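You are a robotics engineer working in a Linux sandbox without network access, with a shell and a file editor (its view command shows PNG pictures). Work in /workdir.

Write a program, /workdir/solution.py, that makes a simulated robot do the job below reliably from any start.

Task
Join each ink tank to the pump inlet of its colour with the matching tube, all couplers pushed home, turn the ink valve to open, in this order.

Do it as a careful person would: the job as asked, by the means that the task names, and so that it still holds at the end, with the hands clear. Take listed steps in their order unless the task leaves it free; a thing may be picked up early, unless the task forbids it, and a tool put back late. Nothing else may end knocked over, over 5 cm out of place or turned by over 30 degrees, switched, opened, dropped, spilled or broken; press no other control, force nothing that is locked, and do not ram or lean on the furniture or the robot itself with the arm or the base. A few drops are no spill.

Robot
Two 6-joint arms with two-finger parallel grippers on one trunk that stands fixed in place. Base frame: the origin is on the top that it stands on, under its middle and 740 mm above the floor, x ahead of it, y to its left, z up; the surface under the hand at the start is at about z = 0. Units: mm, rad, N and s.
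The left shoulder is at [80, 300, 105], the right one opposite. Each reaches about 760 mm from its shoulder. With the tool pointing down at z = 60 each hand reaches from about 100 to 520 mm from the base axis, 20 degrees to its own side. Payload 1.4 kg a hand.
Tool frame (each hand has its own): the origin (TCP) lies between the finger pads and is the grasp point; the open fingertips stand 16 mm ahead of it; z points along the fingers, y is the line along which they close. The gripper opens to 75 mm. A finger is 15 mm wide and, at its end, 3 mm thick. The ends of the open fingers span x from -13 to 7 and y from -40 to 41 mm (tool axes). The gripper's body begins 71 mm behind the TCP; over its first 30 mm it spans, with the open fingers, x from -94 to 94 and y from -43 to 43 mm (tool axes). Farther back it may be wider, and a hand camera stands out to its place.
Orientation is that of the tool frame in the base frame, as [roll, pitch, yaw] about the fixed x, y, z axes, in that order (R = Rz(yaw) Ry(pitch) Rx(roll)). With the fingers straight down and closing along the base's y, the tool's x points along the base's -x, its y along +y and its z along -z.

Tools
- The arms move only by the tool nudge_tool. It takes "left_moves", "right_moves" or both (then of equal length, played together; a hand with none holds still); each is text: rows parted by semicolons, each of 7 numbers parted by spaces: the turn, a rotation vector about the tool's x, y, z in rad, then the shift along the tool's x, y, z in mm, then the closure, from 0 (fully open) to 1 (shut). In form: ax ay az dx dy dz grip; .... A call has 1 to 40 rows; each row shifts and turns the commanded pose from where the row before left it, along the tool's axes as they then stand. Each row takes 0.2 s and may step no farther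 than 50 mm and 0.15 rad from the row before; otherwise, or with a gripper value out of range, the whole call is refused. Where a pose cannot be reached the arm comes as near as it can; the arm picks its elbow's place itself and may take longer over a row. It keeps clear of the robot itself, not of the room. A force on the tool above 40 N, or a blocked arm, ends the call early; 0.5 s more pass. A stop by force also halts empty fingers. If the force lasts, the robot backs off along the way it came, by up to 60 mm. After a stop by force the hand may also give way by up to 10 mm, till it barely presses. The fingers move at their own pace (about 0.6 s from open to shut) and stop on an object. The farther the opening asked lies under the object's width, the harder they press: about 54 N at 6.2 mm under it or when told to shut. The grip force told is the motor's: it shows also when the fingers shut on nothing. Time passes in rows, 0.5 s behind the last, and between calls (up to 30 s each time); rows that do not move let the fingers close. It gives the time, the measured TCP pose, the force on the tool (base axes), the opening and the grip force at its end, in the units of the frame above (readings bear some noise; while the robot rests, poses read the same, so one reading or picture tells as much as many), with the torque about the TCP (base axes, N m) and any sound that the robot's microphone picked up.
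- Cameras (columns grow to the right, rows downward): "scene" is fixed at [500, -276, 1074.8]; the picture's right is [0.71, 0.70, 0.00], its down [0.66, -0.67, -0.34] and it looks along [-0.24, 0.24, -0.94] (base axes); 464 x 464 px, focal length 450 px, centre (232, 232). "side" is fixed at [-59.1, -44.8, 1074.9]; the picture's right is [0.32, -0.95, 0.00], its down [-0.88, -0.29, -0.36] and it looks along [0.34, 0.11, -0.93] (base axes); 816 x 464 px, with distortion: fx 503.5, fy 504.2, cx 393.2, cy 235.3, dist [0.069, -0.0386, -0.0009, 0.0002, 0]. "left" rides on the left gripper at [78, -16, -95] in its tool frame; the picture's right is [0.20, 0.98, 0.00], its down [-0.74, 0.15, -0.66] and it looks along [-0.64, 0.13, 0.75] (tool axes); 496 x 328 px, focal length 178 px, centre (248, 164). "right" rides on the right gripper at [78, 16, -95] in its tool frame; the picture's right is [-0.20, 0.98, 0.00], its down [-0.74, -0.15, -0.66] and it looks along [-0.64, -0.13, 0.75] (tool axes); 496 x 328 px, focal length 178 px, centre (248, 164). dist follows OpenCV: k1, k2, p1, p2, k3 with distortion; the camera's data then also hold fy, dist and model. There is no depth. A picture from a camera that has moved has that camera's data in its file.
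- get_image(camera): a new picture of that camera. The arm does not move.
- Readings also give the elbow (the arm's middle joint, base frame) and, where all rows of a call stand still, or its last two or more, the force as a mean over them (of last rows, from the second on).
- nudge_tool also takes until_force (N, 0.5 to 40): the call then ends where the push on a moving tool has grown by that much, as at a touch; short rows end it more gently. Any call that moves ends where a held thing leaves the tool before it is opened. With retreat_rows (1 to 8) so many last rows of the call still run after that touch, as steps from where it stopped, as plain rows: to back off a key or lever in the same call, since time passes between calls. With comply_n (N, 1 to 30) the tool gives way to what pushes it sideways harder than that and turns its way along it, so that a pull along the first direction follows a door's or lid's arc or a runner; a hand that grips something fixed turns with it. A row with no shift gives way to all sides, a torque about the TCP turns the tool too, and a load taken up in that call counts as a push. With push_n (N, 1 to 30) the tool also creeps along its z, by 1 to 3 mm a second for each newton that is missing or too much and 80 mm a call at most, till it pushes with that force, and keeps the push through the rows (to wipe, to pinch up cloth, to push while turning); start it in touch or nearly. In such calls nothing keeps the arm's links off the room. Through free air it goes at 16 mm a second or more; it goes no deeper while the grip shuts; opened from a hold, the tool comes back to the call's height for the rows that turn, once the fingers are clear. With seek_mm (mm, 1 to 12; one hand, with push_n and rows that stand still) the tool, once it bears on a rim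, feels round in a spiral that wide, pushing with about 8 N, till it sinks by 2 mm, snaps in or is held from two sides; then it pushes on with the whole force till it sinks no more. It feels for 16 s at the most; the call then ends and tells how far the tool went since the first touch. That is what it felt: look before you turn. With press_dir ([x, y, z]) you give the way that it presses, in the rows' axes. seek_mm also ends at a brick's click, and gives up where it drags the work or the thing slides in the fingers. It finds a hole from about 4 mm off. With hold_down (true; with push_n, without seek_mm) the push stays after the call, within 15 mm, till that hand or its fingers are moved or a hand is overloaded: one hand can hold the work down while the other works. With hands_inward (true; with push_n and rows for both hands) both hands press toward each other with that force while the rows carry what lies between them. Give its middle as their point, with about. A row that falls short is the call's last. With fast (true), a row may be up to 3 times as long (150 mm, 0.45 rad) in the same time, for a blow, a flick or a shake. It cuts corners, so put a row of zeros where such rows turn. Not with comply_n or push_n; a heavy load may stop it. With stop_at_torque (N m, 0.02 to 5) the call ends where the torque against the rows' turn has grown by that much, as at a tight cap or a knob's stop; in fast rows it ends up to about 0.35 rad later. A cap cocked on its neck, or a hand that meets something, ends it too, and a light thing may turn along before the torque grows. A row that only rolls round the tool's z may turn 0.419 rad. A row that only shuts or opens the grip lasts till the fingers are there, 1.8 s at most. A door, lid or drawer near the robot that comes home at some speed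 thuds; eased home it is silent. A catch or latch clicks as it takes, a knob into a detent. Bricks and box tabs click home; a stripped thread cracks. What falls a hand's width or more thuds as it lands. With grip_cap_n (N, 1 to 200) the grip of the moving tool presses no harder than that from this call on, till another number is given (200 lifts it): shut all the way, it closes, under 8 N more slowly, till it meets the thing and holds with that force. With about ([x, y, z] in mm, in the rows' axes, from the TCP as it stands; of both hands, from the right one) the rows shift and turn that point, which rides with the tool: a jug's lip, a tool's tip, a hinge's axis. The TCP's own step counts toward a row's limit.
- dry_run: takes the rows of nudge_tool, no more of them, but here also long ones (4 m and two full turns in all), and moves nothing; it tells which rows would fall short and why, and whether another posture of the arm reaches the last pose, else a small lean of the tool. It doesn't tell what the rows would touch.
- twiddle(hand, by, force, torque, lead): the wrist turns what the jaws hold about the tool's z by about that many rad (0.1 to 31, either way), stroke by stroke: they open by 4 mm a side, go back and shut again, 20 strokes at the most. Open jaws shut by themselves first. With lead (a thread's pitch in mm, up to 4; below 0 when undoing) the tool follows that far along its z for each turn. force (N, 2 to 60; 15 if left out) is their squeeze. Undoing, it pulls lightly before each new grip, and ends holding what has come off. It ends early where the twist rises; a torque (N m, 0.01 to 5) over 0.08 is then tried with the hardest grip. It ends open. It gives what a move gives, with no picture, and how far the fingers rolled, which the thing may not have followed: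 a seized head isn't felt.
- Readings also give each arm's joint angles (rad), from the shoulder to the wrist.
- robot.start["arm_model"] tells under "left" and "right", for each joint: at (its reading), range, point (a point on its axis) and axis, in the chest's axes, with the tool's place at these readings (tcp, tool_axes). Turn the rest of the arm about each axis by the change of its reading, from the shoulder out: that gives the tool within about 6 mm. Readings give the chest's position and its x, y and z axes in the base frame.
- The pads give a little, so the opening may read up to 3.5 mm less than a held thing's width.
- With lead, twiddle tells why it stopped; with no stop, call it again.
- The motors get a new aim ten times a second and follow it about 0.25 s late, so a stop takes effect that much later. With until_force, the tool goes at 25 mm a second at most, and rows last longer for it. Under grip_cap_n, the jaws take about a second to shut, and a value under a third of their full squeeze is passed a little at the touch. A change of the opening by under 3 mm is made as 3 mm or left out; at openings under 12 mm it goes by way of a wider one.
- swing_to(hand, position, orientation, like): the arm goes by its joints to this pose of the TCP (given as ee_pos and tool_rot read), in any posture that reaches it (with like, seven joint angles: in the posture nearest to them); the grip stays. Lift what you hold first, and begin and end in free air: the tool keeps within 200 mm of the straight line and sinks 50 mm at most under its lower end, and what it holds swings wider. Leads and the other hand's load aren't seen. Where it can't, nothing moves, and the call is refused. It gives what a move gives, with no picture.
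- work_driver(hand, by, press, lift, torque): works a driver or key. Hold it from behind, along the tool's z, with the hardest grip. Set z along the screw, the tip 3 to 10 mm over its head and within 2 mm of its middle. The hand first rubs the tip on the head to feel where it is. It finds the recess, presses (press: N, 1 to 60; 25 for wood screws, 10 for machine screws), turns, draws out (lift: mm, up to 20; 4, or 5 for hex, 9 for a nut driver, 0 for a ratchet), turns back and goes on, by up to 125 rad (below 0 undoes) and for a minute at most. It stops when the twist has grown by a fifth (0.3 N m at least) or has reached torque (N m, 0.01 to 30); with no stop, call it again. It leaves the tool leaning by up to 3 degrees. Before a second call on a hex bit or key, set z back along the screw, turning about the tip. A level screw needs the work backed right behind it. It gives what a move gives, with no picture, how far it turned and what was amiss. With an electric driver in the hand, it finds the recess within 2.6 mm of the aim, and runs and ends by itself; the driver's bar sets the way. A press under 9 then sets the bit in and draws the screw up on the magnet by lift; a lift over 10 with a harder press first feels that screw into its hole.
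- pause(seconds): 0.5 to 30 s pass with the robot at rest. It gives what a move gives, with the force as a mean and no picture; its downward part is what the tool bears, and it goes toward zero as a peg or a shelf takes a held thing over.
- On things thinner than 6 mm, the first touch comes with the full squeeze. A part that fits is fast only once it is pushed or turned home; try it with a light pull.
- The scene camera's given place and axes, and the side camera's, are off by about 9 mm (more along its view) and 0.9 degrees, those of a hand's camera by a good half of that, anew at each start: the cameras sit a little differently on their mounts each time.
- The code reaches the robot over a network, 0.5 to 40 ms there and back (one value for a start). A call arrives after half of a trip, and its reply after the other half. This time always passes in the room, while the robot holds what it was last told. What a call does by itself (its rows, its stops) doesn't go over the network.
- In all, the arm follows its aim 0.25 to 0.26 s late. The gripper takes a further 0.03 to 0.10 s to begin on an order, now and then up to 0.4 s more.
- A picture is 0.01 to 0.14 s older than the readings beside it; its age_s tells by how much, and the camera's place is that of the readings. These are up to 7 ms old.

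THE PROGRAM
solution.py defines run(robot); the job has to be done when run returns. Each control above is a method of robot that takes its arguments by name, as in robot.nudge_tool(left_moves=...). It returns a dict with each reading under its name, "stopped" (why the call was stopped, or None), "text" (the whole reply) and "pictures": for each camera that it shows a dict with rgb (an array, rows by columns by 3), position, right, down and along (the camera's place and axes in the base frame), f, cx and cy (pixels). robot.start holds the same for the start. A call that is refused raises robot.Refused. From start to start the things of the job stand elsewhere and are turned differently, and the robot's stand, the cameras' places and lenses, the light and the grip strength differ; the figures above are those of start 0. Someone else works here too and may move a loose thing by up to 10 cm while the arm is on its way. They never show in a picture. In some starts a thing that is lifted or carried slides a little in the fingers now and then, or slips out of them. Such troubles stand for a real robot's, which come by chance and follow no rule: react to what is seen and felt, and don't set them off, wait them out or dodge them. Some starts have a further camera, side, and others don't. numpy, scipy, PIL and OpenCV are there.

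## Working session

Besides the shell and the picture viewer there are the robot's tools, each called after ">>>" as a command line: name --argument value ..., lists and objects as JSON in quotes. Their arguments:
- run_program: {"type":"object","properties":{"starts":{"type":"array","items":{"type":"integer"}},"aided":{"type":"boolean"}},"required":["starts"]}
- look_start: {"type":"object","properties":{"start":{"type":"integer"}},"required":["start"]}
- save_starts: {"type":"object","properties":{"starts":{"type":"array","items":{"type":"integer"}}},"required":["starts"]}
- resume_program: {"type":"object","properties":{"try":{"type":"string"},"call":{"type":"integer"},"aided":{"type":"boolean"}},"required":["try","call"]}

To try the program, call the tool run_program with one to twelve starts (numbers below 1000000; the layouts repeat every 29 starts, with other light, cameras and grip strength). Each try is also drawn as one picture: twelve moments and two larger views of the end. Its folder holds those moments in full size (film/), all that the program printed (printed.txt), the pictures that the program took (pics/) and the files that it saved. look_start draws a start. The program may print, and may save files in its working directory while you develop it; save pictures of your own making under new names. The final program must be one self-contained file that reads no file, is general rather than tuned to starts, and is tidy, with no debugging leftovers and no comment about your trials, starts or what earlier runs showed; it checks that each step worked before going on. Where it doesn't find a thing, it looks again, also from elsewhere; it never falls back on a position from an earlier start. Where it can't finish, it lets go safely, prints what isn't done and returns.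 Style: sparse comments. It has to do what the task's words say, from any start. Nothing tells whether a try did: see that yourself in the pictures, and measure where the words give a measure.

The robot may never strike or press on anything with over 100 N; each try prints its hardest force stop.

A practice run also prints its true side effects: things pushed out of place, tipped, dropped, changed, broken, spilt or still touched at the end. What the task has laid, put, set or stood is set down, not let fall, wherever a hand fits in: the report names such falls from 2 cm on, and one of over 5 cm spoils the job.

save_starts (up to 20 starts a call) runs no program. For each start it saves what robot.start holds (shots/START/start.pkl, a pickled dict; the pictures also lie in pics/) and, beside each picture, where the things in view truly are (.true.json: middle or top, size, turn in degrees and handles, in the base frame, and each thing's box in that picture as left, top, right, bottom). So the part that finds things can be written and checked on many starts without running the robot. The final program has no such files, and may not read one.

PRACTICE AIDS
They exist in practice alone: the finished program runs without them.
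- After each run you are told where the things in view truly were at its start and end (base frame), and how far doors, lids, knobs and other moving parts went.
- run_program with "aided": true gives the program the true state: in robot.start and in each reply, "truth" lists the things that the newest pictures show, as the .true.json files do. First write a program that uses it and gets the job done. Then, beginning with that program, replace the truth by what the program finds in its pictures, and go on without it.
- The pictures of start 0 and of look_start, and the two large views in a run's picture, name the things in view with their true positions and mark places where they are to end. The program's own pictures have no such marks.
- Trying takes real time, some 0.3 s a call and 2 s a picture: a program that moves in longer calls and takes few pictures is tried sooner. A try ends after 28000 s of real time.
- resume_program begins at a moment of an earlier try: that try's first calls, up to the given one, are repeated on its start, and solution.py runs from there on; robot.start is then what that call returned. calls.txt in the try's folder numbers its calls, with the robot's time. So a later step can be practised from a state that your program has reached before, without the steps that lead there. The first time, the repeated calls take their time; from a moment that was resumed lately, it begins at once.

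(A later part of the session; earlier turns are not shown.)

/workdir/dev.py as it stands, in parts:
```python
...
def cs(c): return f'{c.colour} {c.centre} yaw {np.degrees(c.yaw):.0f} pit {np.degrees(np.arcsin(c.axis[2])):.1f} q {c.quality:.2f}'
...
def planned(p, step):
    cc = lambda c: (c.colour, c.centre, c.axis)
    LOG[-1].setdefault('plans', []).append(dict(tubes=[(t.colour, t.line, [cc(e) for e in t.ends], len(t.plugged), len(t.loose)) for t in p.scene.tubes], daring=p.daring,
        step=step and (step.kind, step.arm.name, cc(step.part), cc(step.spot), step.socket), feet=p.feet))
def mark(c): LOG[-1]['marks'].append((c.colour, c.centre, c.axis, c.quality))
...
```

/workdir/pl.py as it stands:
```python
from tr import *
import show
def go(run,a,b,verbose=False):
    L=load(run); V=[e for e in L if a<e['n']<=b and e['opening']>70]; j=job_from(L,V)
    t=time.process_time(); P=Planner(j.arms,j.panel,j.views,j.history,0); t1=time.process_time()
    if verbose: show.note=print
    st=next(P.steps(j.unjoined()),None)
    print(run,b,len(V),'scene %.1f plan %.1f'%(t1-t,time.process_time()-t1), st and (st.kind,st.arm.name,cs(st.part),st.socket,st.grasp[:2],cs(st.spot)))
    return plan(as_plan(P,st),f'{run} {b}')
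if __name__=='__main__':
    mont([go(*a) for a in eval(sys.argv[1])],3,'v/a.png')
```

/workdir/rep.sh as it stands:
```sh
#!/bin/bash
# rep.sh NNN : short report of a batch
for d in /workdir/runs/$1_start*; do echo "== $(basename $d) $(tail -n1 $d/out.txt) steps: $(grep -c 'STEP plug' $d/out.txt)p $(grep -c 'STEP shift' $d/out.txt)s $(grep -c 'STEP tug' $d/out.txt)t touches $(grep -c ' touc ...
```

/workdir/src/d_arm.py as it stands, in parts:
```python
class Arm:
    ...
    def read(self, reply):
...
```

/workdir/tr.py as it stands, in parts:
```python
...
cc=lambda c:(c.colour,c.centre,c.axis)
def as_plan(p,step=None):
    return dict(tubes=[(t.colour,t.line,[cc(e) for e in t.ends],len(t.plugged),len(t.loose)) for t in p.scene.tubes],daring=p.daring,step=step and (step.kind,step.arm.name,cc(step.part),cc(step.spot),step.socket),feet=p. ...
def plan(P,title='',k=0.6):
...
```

```bash
cd /workdir; python3 - <<'EOF'
s=open('pl.py').read()
s=s.replace("st.grasp[:2],cs(st.spot)))","st.grasp[:2],cs(st.spot),st.rest and 'REST '+cs(st.rest)))")
open('pl.py','w').write(s)
s=open('tr.py').read()
s=s.replace("cc(step.spot),step.socket)","cc(step.rest or step.spot),step.socket)")
open('tr.py','w').write(s)
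s=open('dev.py').read()
s=s.replace("cc(step.spot), step.socket)","cc(step.rest or step.spot), step.socket)")
open('dev.py','w').write(s)
EOF
sed -i 's/STEP tug/STEP drag/; s/)t touches/)d $(grep -c REST $d\/out.txt)r touches/' rep.sh
time python3 pl.py "[('028_start6',286,295),('028_start6',392,401),('028_start6',422,442),('028_start6',746,767),('028_start6',965,986),('028_start6',1049,1070),('028_start1',204,213),('028_start1',255,275),('028_start0',443,452),('028_start0',494,514),('028_start12',179,187),('028_start12',440,449)]"
```

```text
028_start6 295 4 scene 0.8 plan 0.1 ('plug', 'right', 'green [-118.5 -291.4    7.7] yaw -64 pit 0.1 q 3.75', 10, (0.45, 0), 'green [ -75.  -100.     7.5] yaw 39 pit 0.0 q 0.00', 'REST green [-105.  -270.     7.5] yaw -46 pit 0.0 q 0.00')
028_start6 401 4 scene 0.7 plan 0.1 ('shift', 'right', 'yellow [-195.8 -213.9    7.6] yaw -87 pit 0.1 q 2.58', None, (0.45, 3.141592653589793), 'yellow [ -85.  -280.     7.5] yaw -57 pit 0.0 q 0.00', None)
028_start6 442 10 scene 2.1 plan 0.1 ('plug', 'right', 'yellow [-122.5 -257.9    7.7] yaw -70 pit -1.0 q 4.42', 11, (0.45, 0), 'yellow [ -75.  -100.     7.5] yaw 41 pit 0.0 q 0.00', 'REST yellow [-105.  -270.     7.5] yaw -46 pit 0.0 q 0.00')
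028_start6 767 10 scene 1.5 plan 0.9 ('drag', 'left', 'magenta [-121.4  249.9    3. ] yaw 17 pit 0.0 q 0.00', None, (0.15, 0), 'magenta [-200.   289.9    3. ] yaw -21 pit 0.0 q 0.00', None)
028_start6 986 10 scene 1.2 plan 1.1 ('drag', 'left', 'magenta [-121.7  251.7    3. ] yaw 14 pit 0.0 q 0.00', None, (0.15, 0), 'magenta [-200.   291.7    3. ] yaw -22 pit 0.0 q 0.00', None)
028_start6 1070 10 scene 0.8 plan 1.2 ('drag', 'left', 'magenta [-121.9  252.4    3. ] yaw 15 pit 0.0 q 0.00', None, (0.15, 0), 'magenta [-200.   292.4    3. ] yaw -20 pit 0.0 q 0.00', None)
028_start1 213 4 scene 1.3 plan 0.1 ('plug', 'right', 'yellow [ -67.5 -205.8    7.5] yaw -40 pit -0.0 q 3.08', 11, (0.45, 0), 'yellow [ -75.  -100.     7.5] yaw 41 pit 0.0 q 0.00', 'REST yellow [ -85.  -210.     7.5] yaw -23 pit 0.0 q 0.00')
028_start1 275 10 scene 2.8 plan 0.1 ('plug', 'right', 'yellow [ -84.9 -218.7    7.7] yaw -54 pit 0.1 q 3.57', 11, (0.45, 0), 'yellow [ -75.  -100.     7.5] yaw 41 pit 0.0 q 0.00', 'REST yellow [ -85.  -240.     7.5] yaw -23 pit 0.0 q 0.00')
028_start0 452 4 scene 0.6 plan 0.1 ('plug', 'left', 'magenta [-155.9  203.2    7.8] yaw 75 pit 0.2 q 3.20', 2, (0.45, 0), 'magenta [-75.   20.    7.5] yaw -40 pit 0.0 q 0.00', 'REST magenta [-165.   210.     7.5] yaw 46 pit 0.0 q 0.00')
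028_start0 514 9 scene 1.2 plan 0.1 ('plug', 'left', 'magenta [-145.4  199.6    7.6] yaw 73 pit -0.0 q 3.47', 2, (0.45, 0), 'magenta [-75.   20.    7.5] yaw -40 pit 0.0 q 0.00', 'REST magenta [-165.   210.     7.5] yaw 46 pit 0.0 q 0.00')
028_start12 187 4 scene 1.3 plan 0.1 ('plug', 'left', 'black [-150.9   -0.9    7.6] yaw -74 pit -0.4 q 3.59', 3, (0.45, 0), 'black [-75.  240.    7.5] yaw 39 pit 0.0 q 0.00', 'REST black [-85.  -20.    7.5] yaw -46 pit 0.0 q 0.00')
028_start12 449 4 scene 0.5 plan 0.1 ('plug', 'right', 'green [-122.3 -280.6    7.8] yaw -63 pit -0.0 q 4.55', 10, (0.45, 0), 'green [ -75.  -100.     7.5] yaw 39 pit 0.0 q 0.00', 'REST green [-125.  -270.     7.5] yaw -46 pit 0.0 q 0.00')
real	0m20.061s
user	0m19.278s
sys	0m1.014s
```

View /workdir/v/a.png

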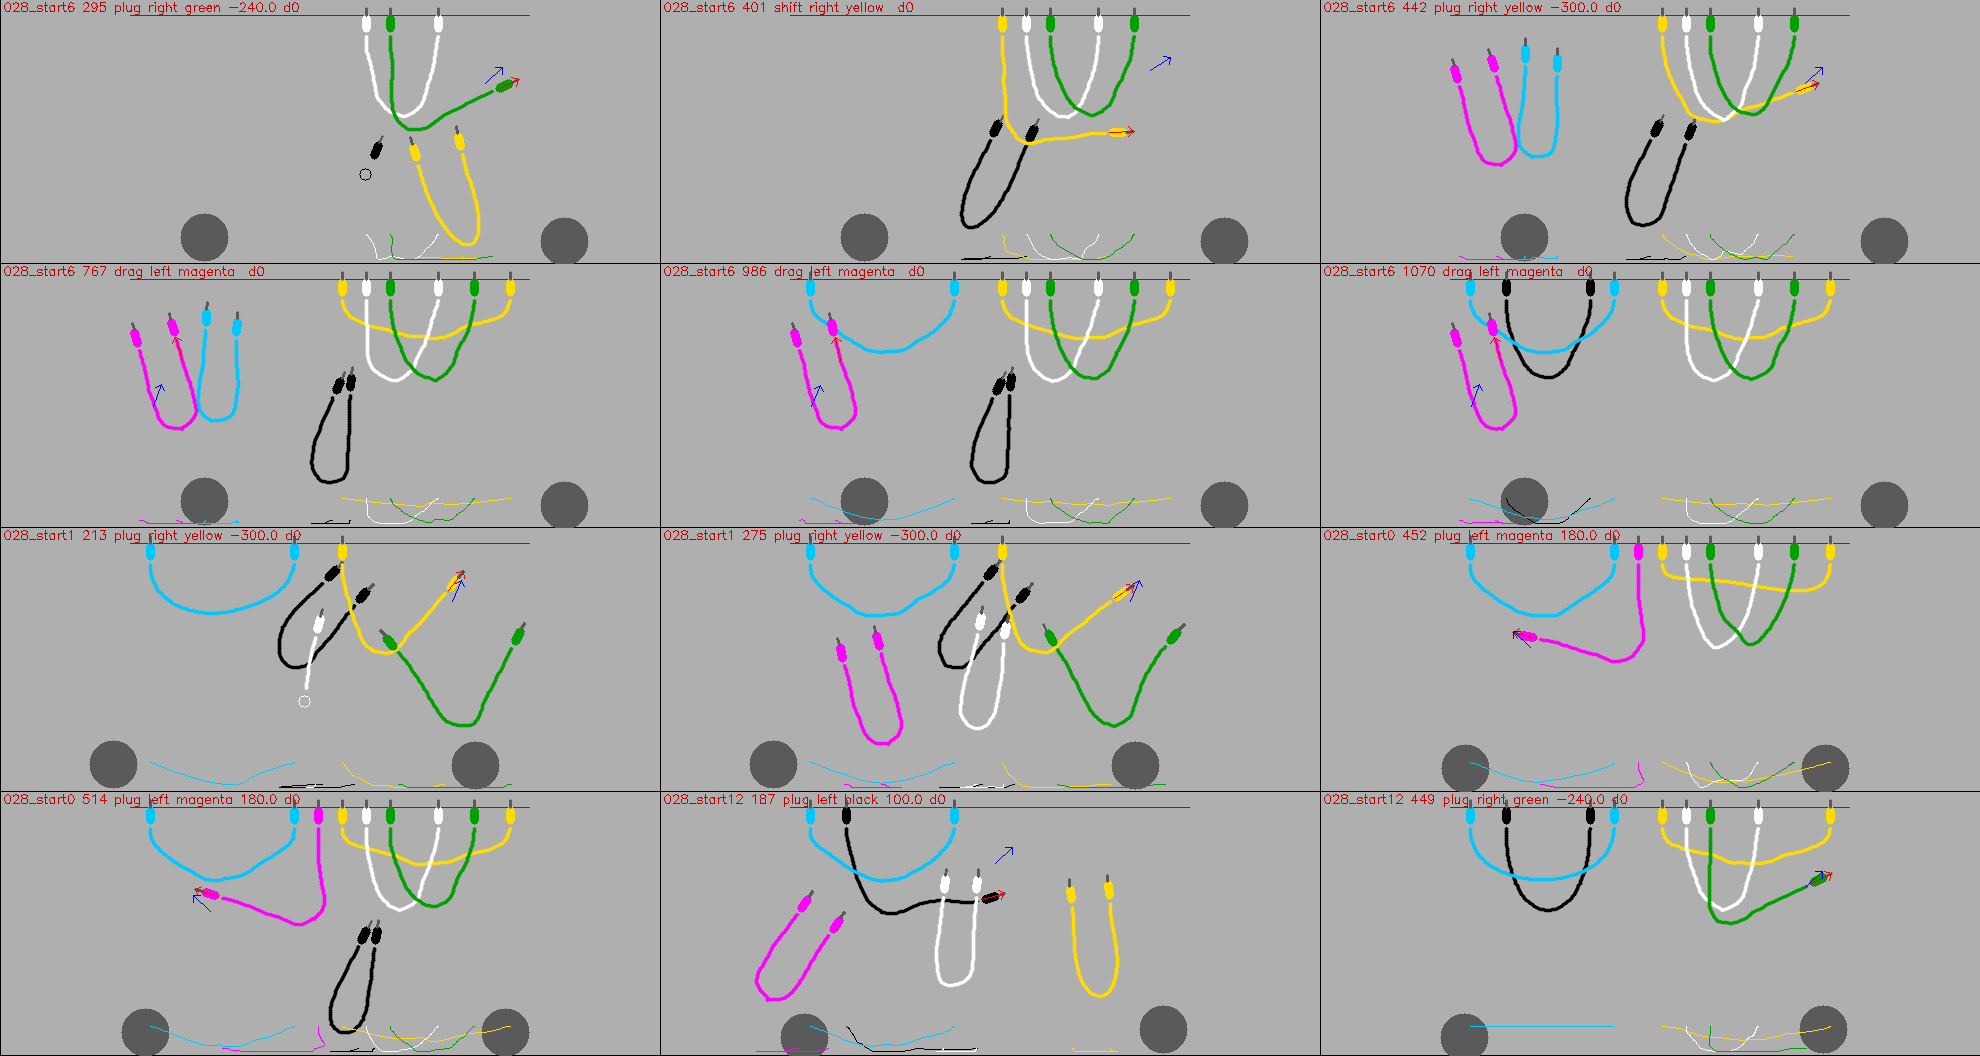

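>>> run_program --starts '[6,1,3,5]'

```text
start 6: the program ran to its end; ended at 987 s after 763 calls; force stops 0; side effects: none; picture: runs/029_start6/film.png
truly, at the start (base frame, mm): magenta ink tube middle [249.0, 356.0, 3.0]; magenta coupler middle [338.0, 414.0, 8.0], turned -75.0 degrees; magenta coupler middle [355.0, 352.0, 8.0], turned -75.0 degrees; cyan ink tube middle [264.0, 277.0, 4.0]; cyan coupler middle [372.0, 297.0, 7.0], turned -92.0 degrees; cyan coupler middle [356.0, 245.0, 7.0], turned -91.0 degrees; white ink tube middle [282.0, 198.0, 3.0]; white coupler middle [388.0, 190.0, 8.0], turned -110.0 degrees; white coupler middle [364.0, 131.0, 8.0], turned -112.0 degrees; black ink tube middle [264.0, 58.0, 3.0]; black coupler middle [369.0, 50.0, 8.0], turned -112.0 degrees; black coupler middle [345.0, -10.0, 8.0], turned -112.0 degrees; yellow ink tube middle [213.0, -81.0, 3.0]; yellow coupler middle [318.0, -68.0, 8.0], turned -100.0 degrees; yellow coupler middle [307.0, -130.0, 8.0], turned -100.0 degrees; green ink tube middle [262.0, -217.0, 3.0]
truly, at the end (base frame, mm): magenta ink tube middle [331.0, 194.0, 26.0]; magenta coupler middle [422.0, 270.0, 45.0], turned -90.0 degrees; magenta coupler middle [422.0, 110.0, 45.0], turned -90.0 degrees; cyan ink tube middle [347.0, 269.0, 26.0]; cyan coupler middle [422.0, 390.0, 45.0], turned -90.0 degrees; cyan coupler middle [422.0, 150.0, 45.0], turned -91.0 degrees; white ink tube middle [326.0, -30.0, 24.0]; white coupler middle [422.0, 30.0, 45.0], turned -90.0 degrees; white coupler middle [422.0, -90.0, 45.0], turned -90.0 degrees; black ink tube middle [328.0, 261.0, 24.0]; black coupler middle [422.0, 330.0, 45.0], turned -90.0 degrees; black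 coupler middle [422.0, 190.0, 45.0], turned -90.0 degrees; yellow ink tube middle [360.0, -70.0, 32.0]; yellow coupler middle [422.0, 70.0, 45.0], turned -89.0 degrees; yellow coupler middle [422.0, -209.0, 45.0], turned -92.0 degrees; green ink tube middle [327.0, -78.0, 26.0]

start 1: the program ran to its end; ended at 1113 s after 870 calls; force stops 0; side effects: none; picture: runs/029_start1/film.png
truly, at the start (base frame, mm): magenta ink tube middle [164.0, 130.0, 3.0]; magenta coupler middle [253.0, 188.0, 8.0], turned -75.0 degrees; magenta coupler middle [269.0, 126.0, 8.0], turned -75.0 degrees; cyan ink tube middle [164.0, 43.0, 3.0]; cyan coupler middle [269.0, 61.0, 8.0], turned -98.0 degrees; cyan coupler middle [260.0, -2.0, 8.0], turned -98.0 degrees; white ink tube middle [195.0, -57.0, 4.0]; white coupler middle [300.0, -44.0, 8.0], turned -98.0 degrees; white coupler middle [288.0, -106.0, 8.0], turned -100.0 degrees; black ink tube middle [288.0, -31.0, 3.0]; black coupler middle [389.0, -63.0, 8.0], turned -125.0 degrees; black coupler middle [351.0, -115.0, 8.0], turned -125.0 degrees; yellow ink tube middle [256.0, -292.0, 3.0]; yellow coupler middle [325.0, -211.0, 8.0], turned -59.0 degrees; yellow coupler middle [358.0, -266.0, 8.0], turned -59.0 degrees; green ink tube middle [174.0, -397.0, 3.0]
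truly, at the end (base frame, mm): magenta ink tube middle [331.0, 39.0, 23.0]; magenta coupler middle [422.0, 120.0, 45.0], turned -89.0 degrees; magenta coupler middle [422.0, -40.0, 45.0], turned -90.0 degrees; cyan ink tube middle [347.0, 121.0, 27.0]; cyan coupler middle [422.0, 240.0, 45.0], turned -90.0 degrees; cyan coupler middle [422.0, 0.0, 45.0], turned -91.0 degrees; white ink tube middle [326.0, -181.0, 24.0]; white coupler middle [422.0, -120.0, 45.0], turned -90.0 degrees; white coupler middle [422.0, -240.0, 45.0], turned -90.0 degrees; black ink tube middle [328.0, 107.0, 24.0]; black coupler middle [422.0, 180.0, 45.0], turned -90.0 degrees; black coupler middle [422.0, 40.0, 45.0], turned -90.0 degrees; yellow ink tube middle [363.0, -218.0, 27.0]; yellow coupler middle [422.0, -80.0, 45.0], turned -89.0 degrees; yellow coupler middle [422.0, -359.0, 45.0], turned -92.0 degrees; green ink tube middle [328.0, -231.0, 23.0]

start 3: the program ran to its end; ended at 835 s after 643 calls; force stops 0; side effects: none; picture: runs/029_start3/film.png
truly, at the start (base frame, mm): magenta ink tube middle [187.0, 285.0, 3.0]; magenta coupler middle [289.0, 314.0, 8.0], turned -92.0 degrees; magenta coupler middle [287.0, 251.0, 8.0], turned -92.0 degrees; cyan ink tube middle [270.0, 203.0, 3.0]; cyan coupler middle [374.0, 223.0, 8.0], turned -97.0 degrees; cyan coupler middle [366.0, 159.0, 8.0], turned -97.0 degrees; white ink tube middle [282.0, 15.0, 3.0]; white coupler middle [356.0, 91.0, 8.0], turned -62.0 degrees; white coupler middle [386.0, 34.0, 8.0], turned -62.0 degrees; black ink tube middle [262.0, -77.0, 3.0]; black coupler middle [361.0, -40.0, 8.0], turned -87.0 degrees; black coupler middle [365.0, -103.0, 8.0], turned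 -87.0 degrees; yellow ink tube middle [204.0, -180.0, 3.0]; yellow coupler middle [299.0, -131.0, 8.0], turned -80.0 degrees; yellow coupler middle [309.0, -194.0, 8.0], turned -80.0 degrees; green ink tube middle [176.0, -354.0, 3.0]
truly, at the end (base frame, mm): magenta ink tube middle [331.0, 90.0, 23.0]; magenta coupler middle [422.0, 170.0, 45.0], turned -90.0 degrees; magenta coupler middle [422.0, 10.0, 45.0], turned -91.0 degrees; cyan ink tube middle [347.0, 169.0, 25.0]; cyan coupler middle [422.0, 290.0, 44.0], turned -90.0 degrees; cyan coupler middle [422.0, 50.0, 45.0], turned -90.0 degrees; white ink tube middle [326.0, -131.0, 24.0]; white coupler middle [422.0, -70.0, 45.0], turned -90.0 degrees; white coupler middle [422.0, -190.0, 45.0], turned -90.0 degrees; black ink tube middle [328.0, 162.0, 24.0]; black coupler middle [422.0, 230.0, 45.0], turned -90.0 degrees; black coupler middle [422.0, 90.0, 45.0], turned -90.0 degrees; yellow ink tube middle [361.0, -170.0, 33.0]; yellow coupler middle [422.0, -30.0, 45.0], turned -90.0 degrees; yellow coupler middle [422.0, -310.0, 45.0], turned -91.0 degrees; green ink tube middle [328.0, -179.0, 24.0]

start 5: the program ran to its end; ended at 1158 s after 874 calls; force stops 0; side effects: none; picture: runs/029_start5/film.png
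truly, at the start (base frame, mm): magenta ink tube middle [205.0, 254.0, 4.0]; magenta coupler middle [311.0, 250.0, 8.0], turned -110.0 degrees; magenta coupler middle [290.0, 190.0, 8.0], turned -111.0 degrees; cyan ink tube middle [280.0, 190.0, 3.0]; cyan coupler middle [384.0, 203.0, 8.0], turned -101.0 degrees; cyan coupler middle [372.0, 140.0, 8.0], turned -101.0 degrees; white ink tube middle [210.0, 57.0, 3.0]; white coupler middle [316.0, 64.0, 8.0], turned -104.0 degrees; white coupler middle [300.0, 2.0, 8.0], turned -104.0 degrees; black ink tube middle [241.0, -115.0, 3.0]; black coupler middle [333.0, -62.0, 8.0], turned -77.0 degrees; black coupler middle [347.0, -124.0, 8.0], turned -77.0 degrees; yellow ink tube middle [261.0, -219.0, 3.0]; yellow coupler middle [356.0, -172.0, 8.0], turned -81.0 degrees; yellow coupler middle [366.0, -235.0, 8.0], turned -81.0 degrees; green ink tube middle [252.0, -322.0, 3.0]
truly, at the end (base frame, mm): magenta ink tube middle [329.0, 91.0, 24.0]; magenta coupler middle [420.0, 170.0, 45.0], turned -90.0 degrees; magenta coupler middle [422.0, 10.0, 45.0], turned -90.0 degrees; cyan ink tube middle [348.0, 168.0, 23.0]; cyan coupler middle [420.0, 290.0, 46.0], turned -89.0 degrees; cyan coupler middle [422.0, 50.0, 45.0], turned -90.0 degrees; white ink tube middle [326.0, -130.0, 24.0]; white coupler middle [422.0, -70.0, 45.0], turned -90.0 degrees; white coupler middle [422.0, -190.0, 45.0], turned -90.0 degrees; black ink tube middle [328.0, 161.0, 24.0]; black coupler middle [422.0, 230.0, 45.0], turned -90.0 degrees; black coupler middle [422.0, 90.0, 45.0], turned -90.0 degrees; yellow ink tube middle [361.0, -170.0, 32.0]; yellow coupler middle [422.0, -30.0, 45.0], turned -90.0 degrees; yellow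 coupler middle [422.0, -310.0, 45.0], turned -90.0 degrees; green ink tube middle [327.0, -178.0, 26.0]
```

```bash
cd /workdir; cp -r src src_v5; ./rep.sh 029; for s in 6 1 3 5; do echo == $s; grep -E "panel|STEP|TROUBLE|LOST|refused" runs/029_start$s/out.txt | sed -E 's/ pit [-0-9.]+ q [0-9.]+//g; s/ +/ /g; s/ 7\.[0-9]\]/]/g; s/ None//; s/to False//' | cut -c1-170; done
```

```text
== 029_start1 [870] END 1465 cpu 86 MB 251 steps: 12p 1s 6d 2r touches 13
-1.75* -1.25 -1.25 -2.0 -1.5 -2.25 -1.0 -1.25 4.0* -0.75 -0.25 1.0 -1.75* -1.25 -1.25 -1.5 -1.75 -1.25 -1.0 -1.0 -0.75 -1.75 -1.75 0.0 L-89 L-180 
== 029_start3 [643] END 1061 cpu 60 MB 239 steps: 12p 0s 2d 3r touches 12
-0.25 -0.55 -1.0 -1.0 -1.25 -1.0 -1.5 -1.75 -1.25 0.0 -1.5 -1.5 L-88 L-180 
== 029_start5 [874] END 1507 cpu 98 MB 245 steps: 12p 0s 9d 4r touches 15
0.75 -1.0 1.5 -1.25 -1.5 -1.5 -0.75 -1.25 -1.25 -0.25 -2.75* -1.75 L-89 L-180 
== 029_start6 [763] END 1282 cpu 77 MB 240 steps: 12p 1s 4d 0r touches 18
-1.75* -1.0 -1.5 -1.25 -1.0 -1.0 -1.25 -0.11111111111111116 -1.5 -0.75 -1.0 -0.5 L0 L-89 L-180 
== 6
[25] panel [-1.7 93.4] [ 4.6 88.7] 6 6
[48] STEP drag left black [-225.3 4.3 3. ] yaw 34  [0.4 3.1] black [-360. 24.3 3. ] yaw 45 t 42.6
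[82] STEP drag left green [-231.7 -281. 3. ] yaw 46  [0.4 3.1] green [-280. -241. 3.] yaw 39 t 94.8
[115] STEP plug right yellow [-129.1 -220.4] yaw -11 to -300.0 [0.7 0. ] yellow [-117.7 -157.3] yaw 55 t 157.2
[145] STEP plug right yellow [-110.6 -160.6] yaw 46 to -20.0 [0.6 0. ] yellow [ -75. -220.] yaw -41 t 194.5
[190] STEP plug left white [-72.6 41.7] yaw -22 to -180.0 [0.7 0. ] white [-75. 20.] yaw 41 t 248.3
[228] STEP plug left white [-106.9 6.7] yaw 58 to -60.0 [0.6 0. ] white [ -75. -180.] yaw -39 t 294.9
[275] STEP drag left magenta [-121.5 250.1 3. ] yaw 17  [0.1 0. ] magenta [-200. 290.1 3. ] yaw -20 t 340.3
[309] STEP plug left cyan [-80.3 154.3] yaw -1 to 60.0 [0.6 0. ] cyan [-75. 207.] yaw 39 t 386.8
[362] STEP plug left cyan [-70. 201.4] yaw 37 to 300.0 [0.7 0. ] cyan [-75. 100.] yaw -41 t 453.6
[407] STEP plug left black [-194.5 4.1] yaw -15 to 240.0 [0.7 0. ] black [-195. 40.] yaw -84 t 513.1
[446] STEP plug left black [-192.6 46.6] yaw -91 to 100.0 [0.7 0. ] black [-75. 240.] yaw 39 t 574.7
[492] STEP plug left magenta [-155.8 274.1] yaw -22 to 20.0 [0.6 0. ] magenta [-108.5 220.] yaw 51 t 622.6
[546] STEP drag left magenta [-180. 147.9 3. ] yaw 72  [0.1 3.1] magenta [-240. -72.1 3. ] yaw 79 t 690.4
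[566] STEP shift left magenta [-257.5 21.5] yaw 113  [0.5 3.1] magenta [-145. 80.] yaw 79 t 736.2
[586] STEP plug left magenta [-142.9 79.2] yaw 50 to 180.0 [0.7 0. ] magenta [-75. 20.] yaw -40 t 762.5
[630] STEP plug right green [-120.9 -267.7] yaw -19 to -100.0 [0.7 0. ] green [-128.5 -300.] yaw -57 t 817.9
[663] STEP plug left green [-146.9 -281.3 8. ] yaw -72 to -240.0 [0.7 0. ] green [ -75. -100.] yaw 39 t 807.1
== 1
[25] panel [ -3. -57.6] [ -2.1 -57.4] 6 6
[47] STEP drag right black [-118.7 -30.2 3. ] yaw -32  [0.1 0. ] black [-180. -10.2 3. ] yaw -19 t 52.9
[80] STEP plug right yellow [-111.1 -152.] yaw 31 to -20.0 [0.6 0. ] yellow [ -78.2 -206.5] yaw -41 t 82.3
[111] STEP plug right yellow [ -73.4 -203.7] yaw -36 to -300.0 [0.5 0. ] yellow [ -75. -100.] yaw 41 REST yellow [ -85. -210.] yaw -23 t 134.8
[192] STEP plug left cyan [-167.5 121.] yaw -7 to 300.0 [0.7 0. ] cyan [-177.1 100.] yaw -76 t 231.9
[223] STEP plug left cyan [-176.2 83.2] yaw -66 to 60.0 [0.5 0. ] cyan [-75. 260.] yaw 41 REST cyan [-85. 90.] yaw -46 t 269.5
[277] STEP drag left magenta [-236.9 166.5 3. ] yaw 18  [0.1 3.1] magenta [-300. 146.5 3. ] yaw 19 t 321.7
[309] STEP drag right green [-148.7 -170.2 3. ] yaw 157  [0.1 3.1] green [-220. -130.2 3. ] yaw 150 t 382.2
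[342] STEP plug right green [-178.7 -261.6] yaw -42 to -240.0 [0.7 0. ] green [-140.3 -120.] yaw 66 t 411.2
[395] STEP drag right green [-189.2 -252.6 3. ] yaw 76  [0.1 0. ] green [-200. -292.6 3. ] yaw 81 t 480.1
[414] STEP plug right green [-141.2 -157.1] yaw 66 to -100.0 [0.7 0. ] green [ -75. -240.] yaw -39 t 520.3
[480] STEP drag right black [-99.2 30.3 3. ] yaw 141  [0.1 3.1] black [-260. 130.3 3. ] yaw 146 t 588.8
[513] STEP plug right white [-150.7 -48.4] yaw -2 to -180.0 [0.7 0. ] white [-172.2 20.] yaw 73 t 635.5
[544] STEP plug right white [-176.6 28.5 8.2] yaw 82 to -60.0 [0.6 0. ] white [ -75. -180.] yaw -39 t 687.0
[589] STEP plug right magenta [-166.7 186.9] yaw 12 to 20.0 [0.6 0. ] magenta [-183.1 220.] yaw 78 t 731.9
[623] STEP plug right magenta [-177.3 224.3] yaw 81 to 180.0 [0.7 0. ] magenta [-75. 20.] yaw -40 t 780.1
[667] STEP plug left black [-133.6 -10.2] yaw -15 to 100.0 [0.7 0. ] black [-169.9 220.] yaw 75 t 847.9
[721] STEP drag left black [-170.7 148.1 3. ] yaw 38  [0.1 0. ] black [-260. 108.1 3. ] yaw 33 t 901.3
[740] STEP shift left black [-253.6 146.5] yaw 86  [0.5 3.1] black [-165. 240.] yaw 71 t 939.0
[760] STEP plug left black [-161.6 235.8] yaw 55 to 240.0 [0.7 0. ] black [-75. 100.] yaw -39 t 965.4
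== 3
[25] panel [ -1.9 -15.2] [ 1.9 -14.3] 6 6
[48] STEP drag left black [-243.2 -72.8 3. ] yaw -89  [0.6 0. ] black [-340. 67.2 3. ] yaw -125 t 42.5
[81] STEP plug right yellow [-126.8 -184.6] yaw 9 to -300.0 [0.7 0. ] yellow [-137.8 -121.5] yaw 60 t 105.0
[113] STEP plug right yellow [-134.1 -126.7] yaw 64 to -20.0 [0.6 0. ] yellow [ -75. -220.] yaw -41 t 144.0
[158] STEP plug right green [-175.7 -273.3] yaw 26 to -100.0 [0.1 0. ] green [-154.1 -300.] yaw -65 REST green [-145. -220.] yaw 0 t 188.3
[198] STEP plug right green [-153.2 -287.3] yaw -75 to -240.0 [0.7 0. ] green [ -75. -100.] yaw 39 t 253.0
[243] STEP plug right white [-64. 41.9] yaw 11 to -180.0 [0.5 0. ] white [-80.2 20.] yaw 43 REST white [-85. 0.] yaw -23 t 298.9
[283] STEP plug right white [-105.6 10.1] yaw 62 to -60.0 [0.6 0. ] white [ -75. -180.] yaw -39 t 365.9
[327] STEP plug left cyan [-70.7 168.6] yaw -7 to 60.0 [0.6 0. ] cyan [-75. 232.9] yaw 40 t 420.1
[359] STEP plug left cyan [-87.6 211.] yaw 53 to 300.0 [0.7 0. ] cyan [-75. 100.] yaw -41 t 457.3
[420] STEP plug left magenta [-148.8 260.9] yaw -2 to 20.0 [0.6 0. ] magenta [-146.8 220.] yaw 62 t 520.8
[451] STEP plug left magenta [-164.2 210.9] yaw 79 to 180.0 [0.1 0. ] magenta [-75. 20.] yaw -40 REST magenta [-165. 210.] yaw 46 t 571.8
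[506] STEP drag left black [-309.8 43.7 3. ] yaw -158  [0.4 0. ] black [-300. 83.7 3. ] yaw -168 t 629.9
[540] STEP plug left black [-207.3 -63.4 8.1] yaw -67 to 240.0 [0.7 0. ] black [-195. 40.] yaw -84 t 682.2
[571] STEP plug left black [-215.4 45.] yaw -100 to 100.0 [0.7 0. ] black [-75. 240.] yaw 39 t 737.2
== 5
[25] panel [ 5.4 -16.8] [ 13.1 -18.9] 6 6
[47] STEP drag right magenta [-287.5 254.8 3. ] yaw -53  [0.6 3.1] magenta [-360. 94.8 3. ] yaw -6 t 53.4
[80] STEP plug left cyan [-86.8 146.3] yaw 6 to 60.0 [0.6 0. ] cyan [-77.4 207.4] yaw 40 t 103.3
[110] STEP plug left cyan [-73.3 206.6] yaw 31 to 300.0 [0.7 0. ] cyan [-75. 100.] yaw -41 t 139.9
[155] STEP drag left black [-261. -121.9 3. ] yaw -81  [0.6 0. ] black [-340. 58.1 3. ] yaw -131 t 183.8
[189] STEP drag left yellow [-241.3 -220.1 3. ] yaw -74  [0.6 0. ] yellow [-360. -100.1 3. ] yaw -108 t 240.2
[222] STEP drag right green [-158.3 -277.2 3. ] yaw 177  [0.1 3.1] green [-200. -277.2 3. ] yaw 176 t 301.5
[254] STEP drag left yellow [-249.8 -211.6 3. ] yaw -85  [0.6 0. ] yellow [-360. -91.6 3. ] yaw -117 t 343.3
[287] STEP drag right green [-126.5 -276.2 3. ] yaw -178  [0.1 3.1] green [-180. -276.2 3. ] yaw -180 t 389.7
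[319] STEP drag left white [-272.1 101.9 3. ] yaw 24  [0.4 3.1] white [-360. 121.9 3. ] yaw 29 t 437.1
[352] STEP drag right green [-126.8 -276.8 3. ] yaw 178  [0.1 3.1] green [-180. -276.8 3. ] yaw 175 t 489.9
[385] STEP plug right yellow [-167.1 -216.2] yaw -20 to -300.0 [0.7 0. ] yellow [-146.5 -159.3] yaw 65 t 522.2
[417] STEP plug right yellow [-134.2 -156.] yaw 58 to -20.0 [0.6 0. ] yellow [ -75. -220.] yaw -41 t 576.8
[461] STEP plug right white [-134.5 12.] yaw -14 to -180.0 [0.7 0. ] white [-133.4 20.] yaw 58 t 619.6
[492] STEP plug right white [-131.8 39.9 8.1] yaw 74 to -60.0 [0.6 0. ] white [ -75. -180.] yaw -39 t 674.4
[536] STEP plug right green [-127.5 -269.6] yaw 13 to -100.0 [0.5 0. ] green [ -96.3 -300.] yaw -47 REST green [-125. -250.] yaw 23 t 717.7
[582] STEP plug right green [-123.9 -269.2] yaw -62 to -240.0 [0.7 0. ] green [ -75. -100.] yaw 39 t 785.9
[633] STEP drag left magenta [-141.5 153.1 3. ] yaw -127  [0.1 0. ] magenta [-240. 53.1 3. ] yaw -130 t 849.0
[667] STEP plug left black [-192. -45.5] yaw -44 to 240.0 [0.7 0. ] black [-195. 40.] yaw -84 t 883.9
[705] STEP plug left black [-193. 28.9] yaw -78 to 100.0 [0.5 0. ] black [-75. 240.] yaw 39 REST black [-125. 40.] yaw -46 t 945.0
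[758] STEP plug left magenta [-248.5 177.6] yaw 46 to 180.0 [0.5 0. ] magenta [-187.7 60.] yaw -80 REST magenta [-225. 210.] yaw 23 t 997.8
[798] STEP plug left magenta [-105.1 84.7] yaw -41 to 20.0 [0.5 0. ] magenta [-75. 180.] yaw 40 REST magenta [-85. 20.] yaw -23 t 1060.9
```

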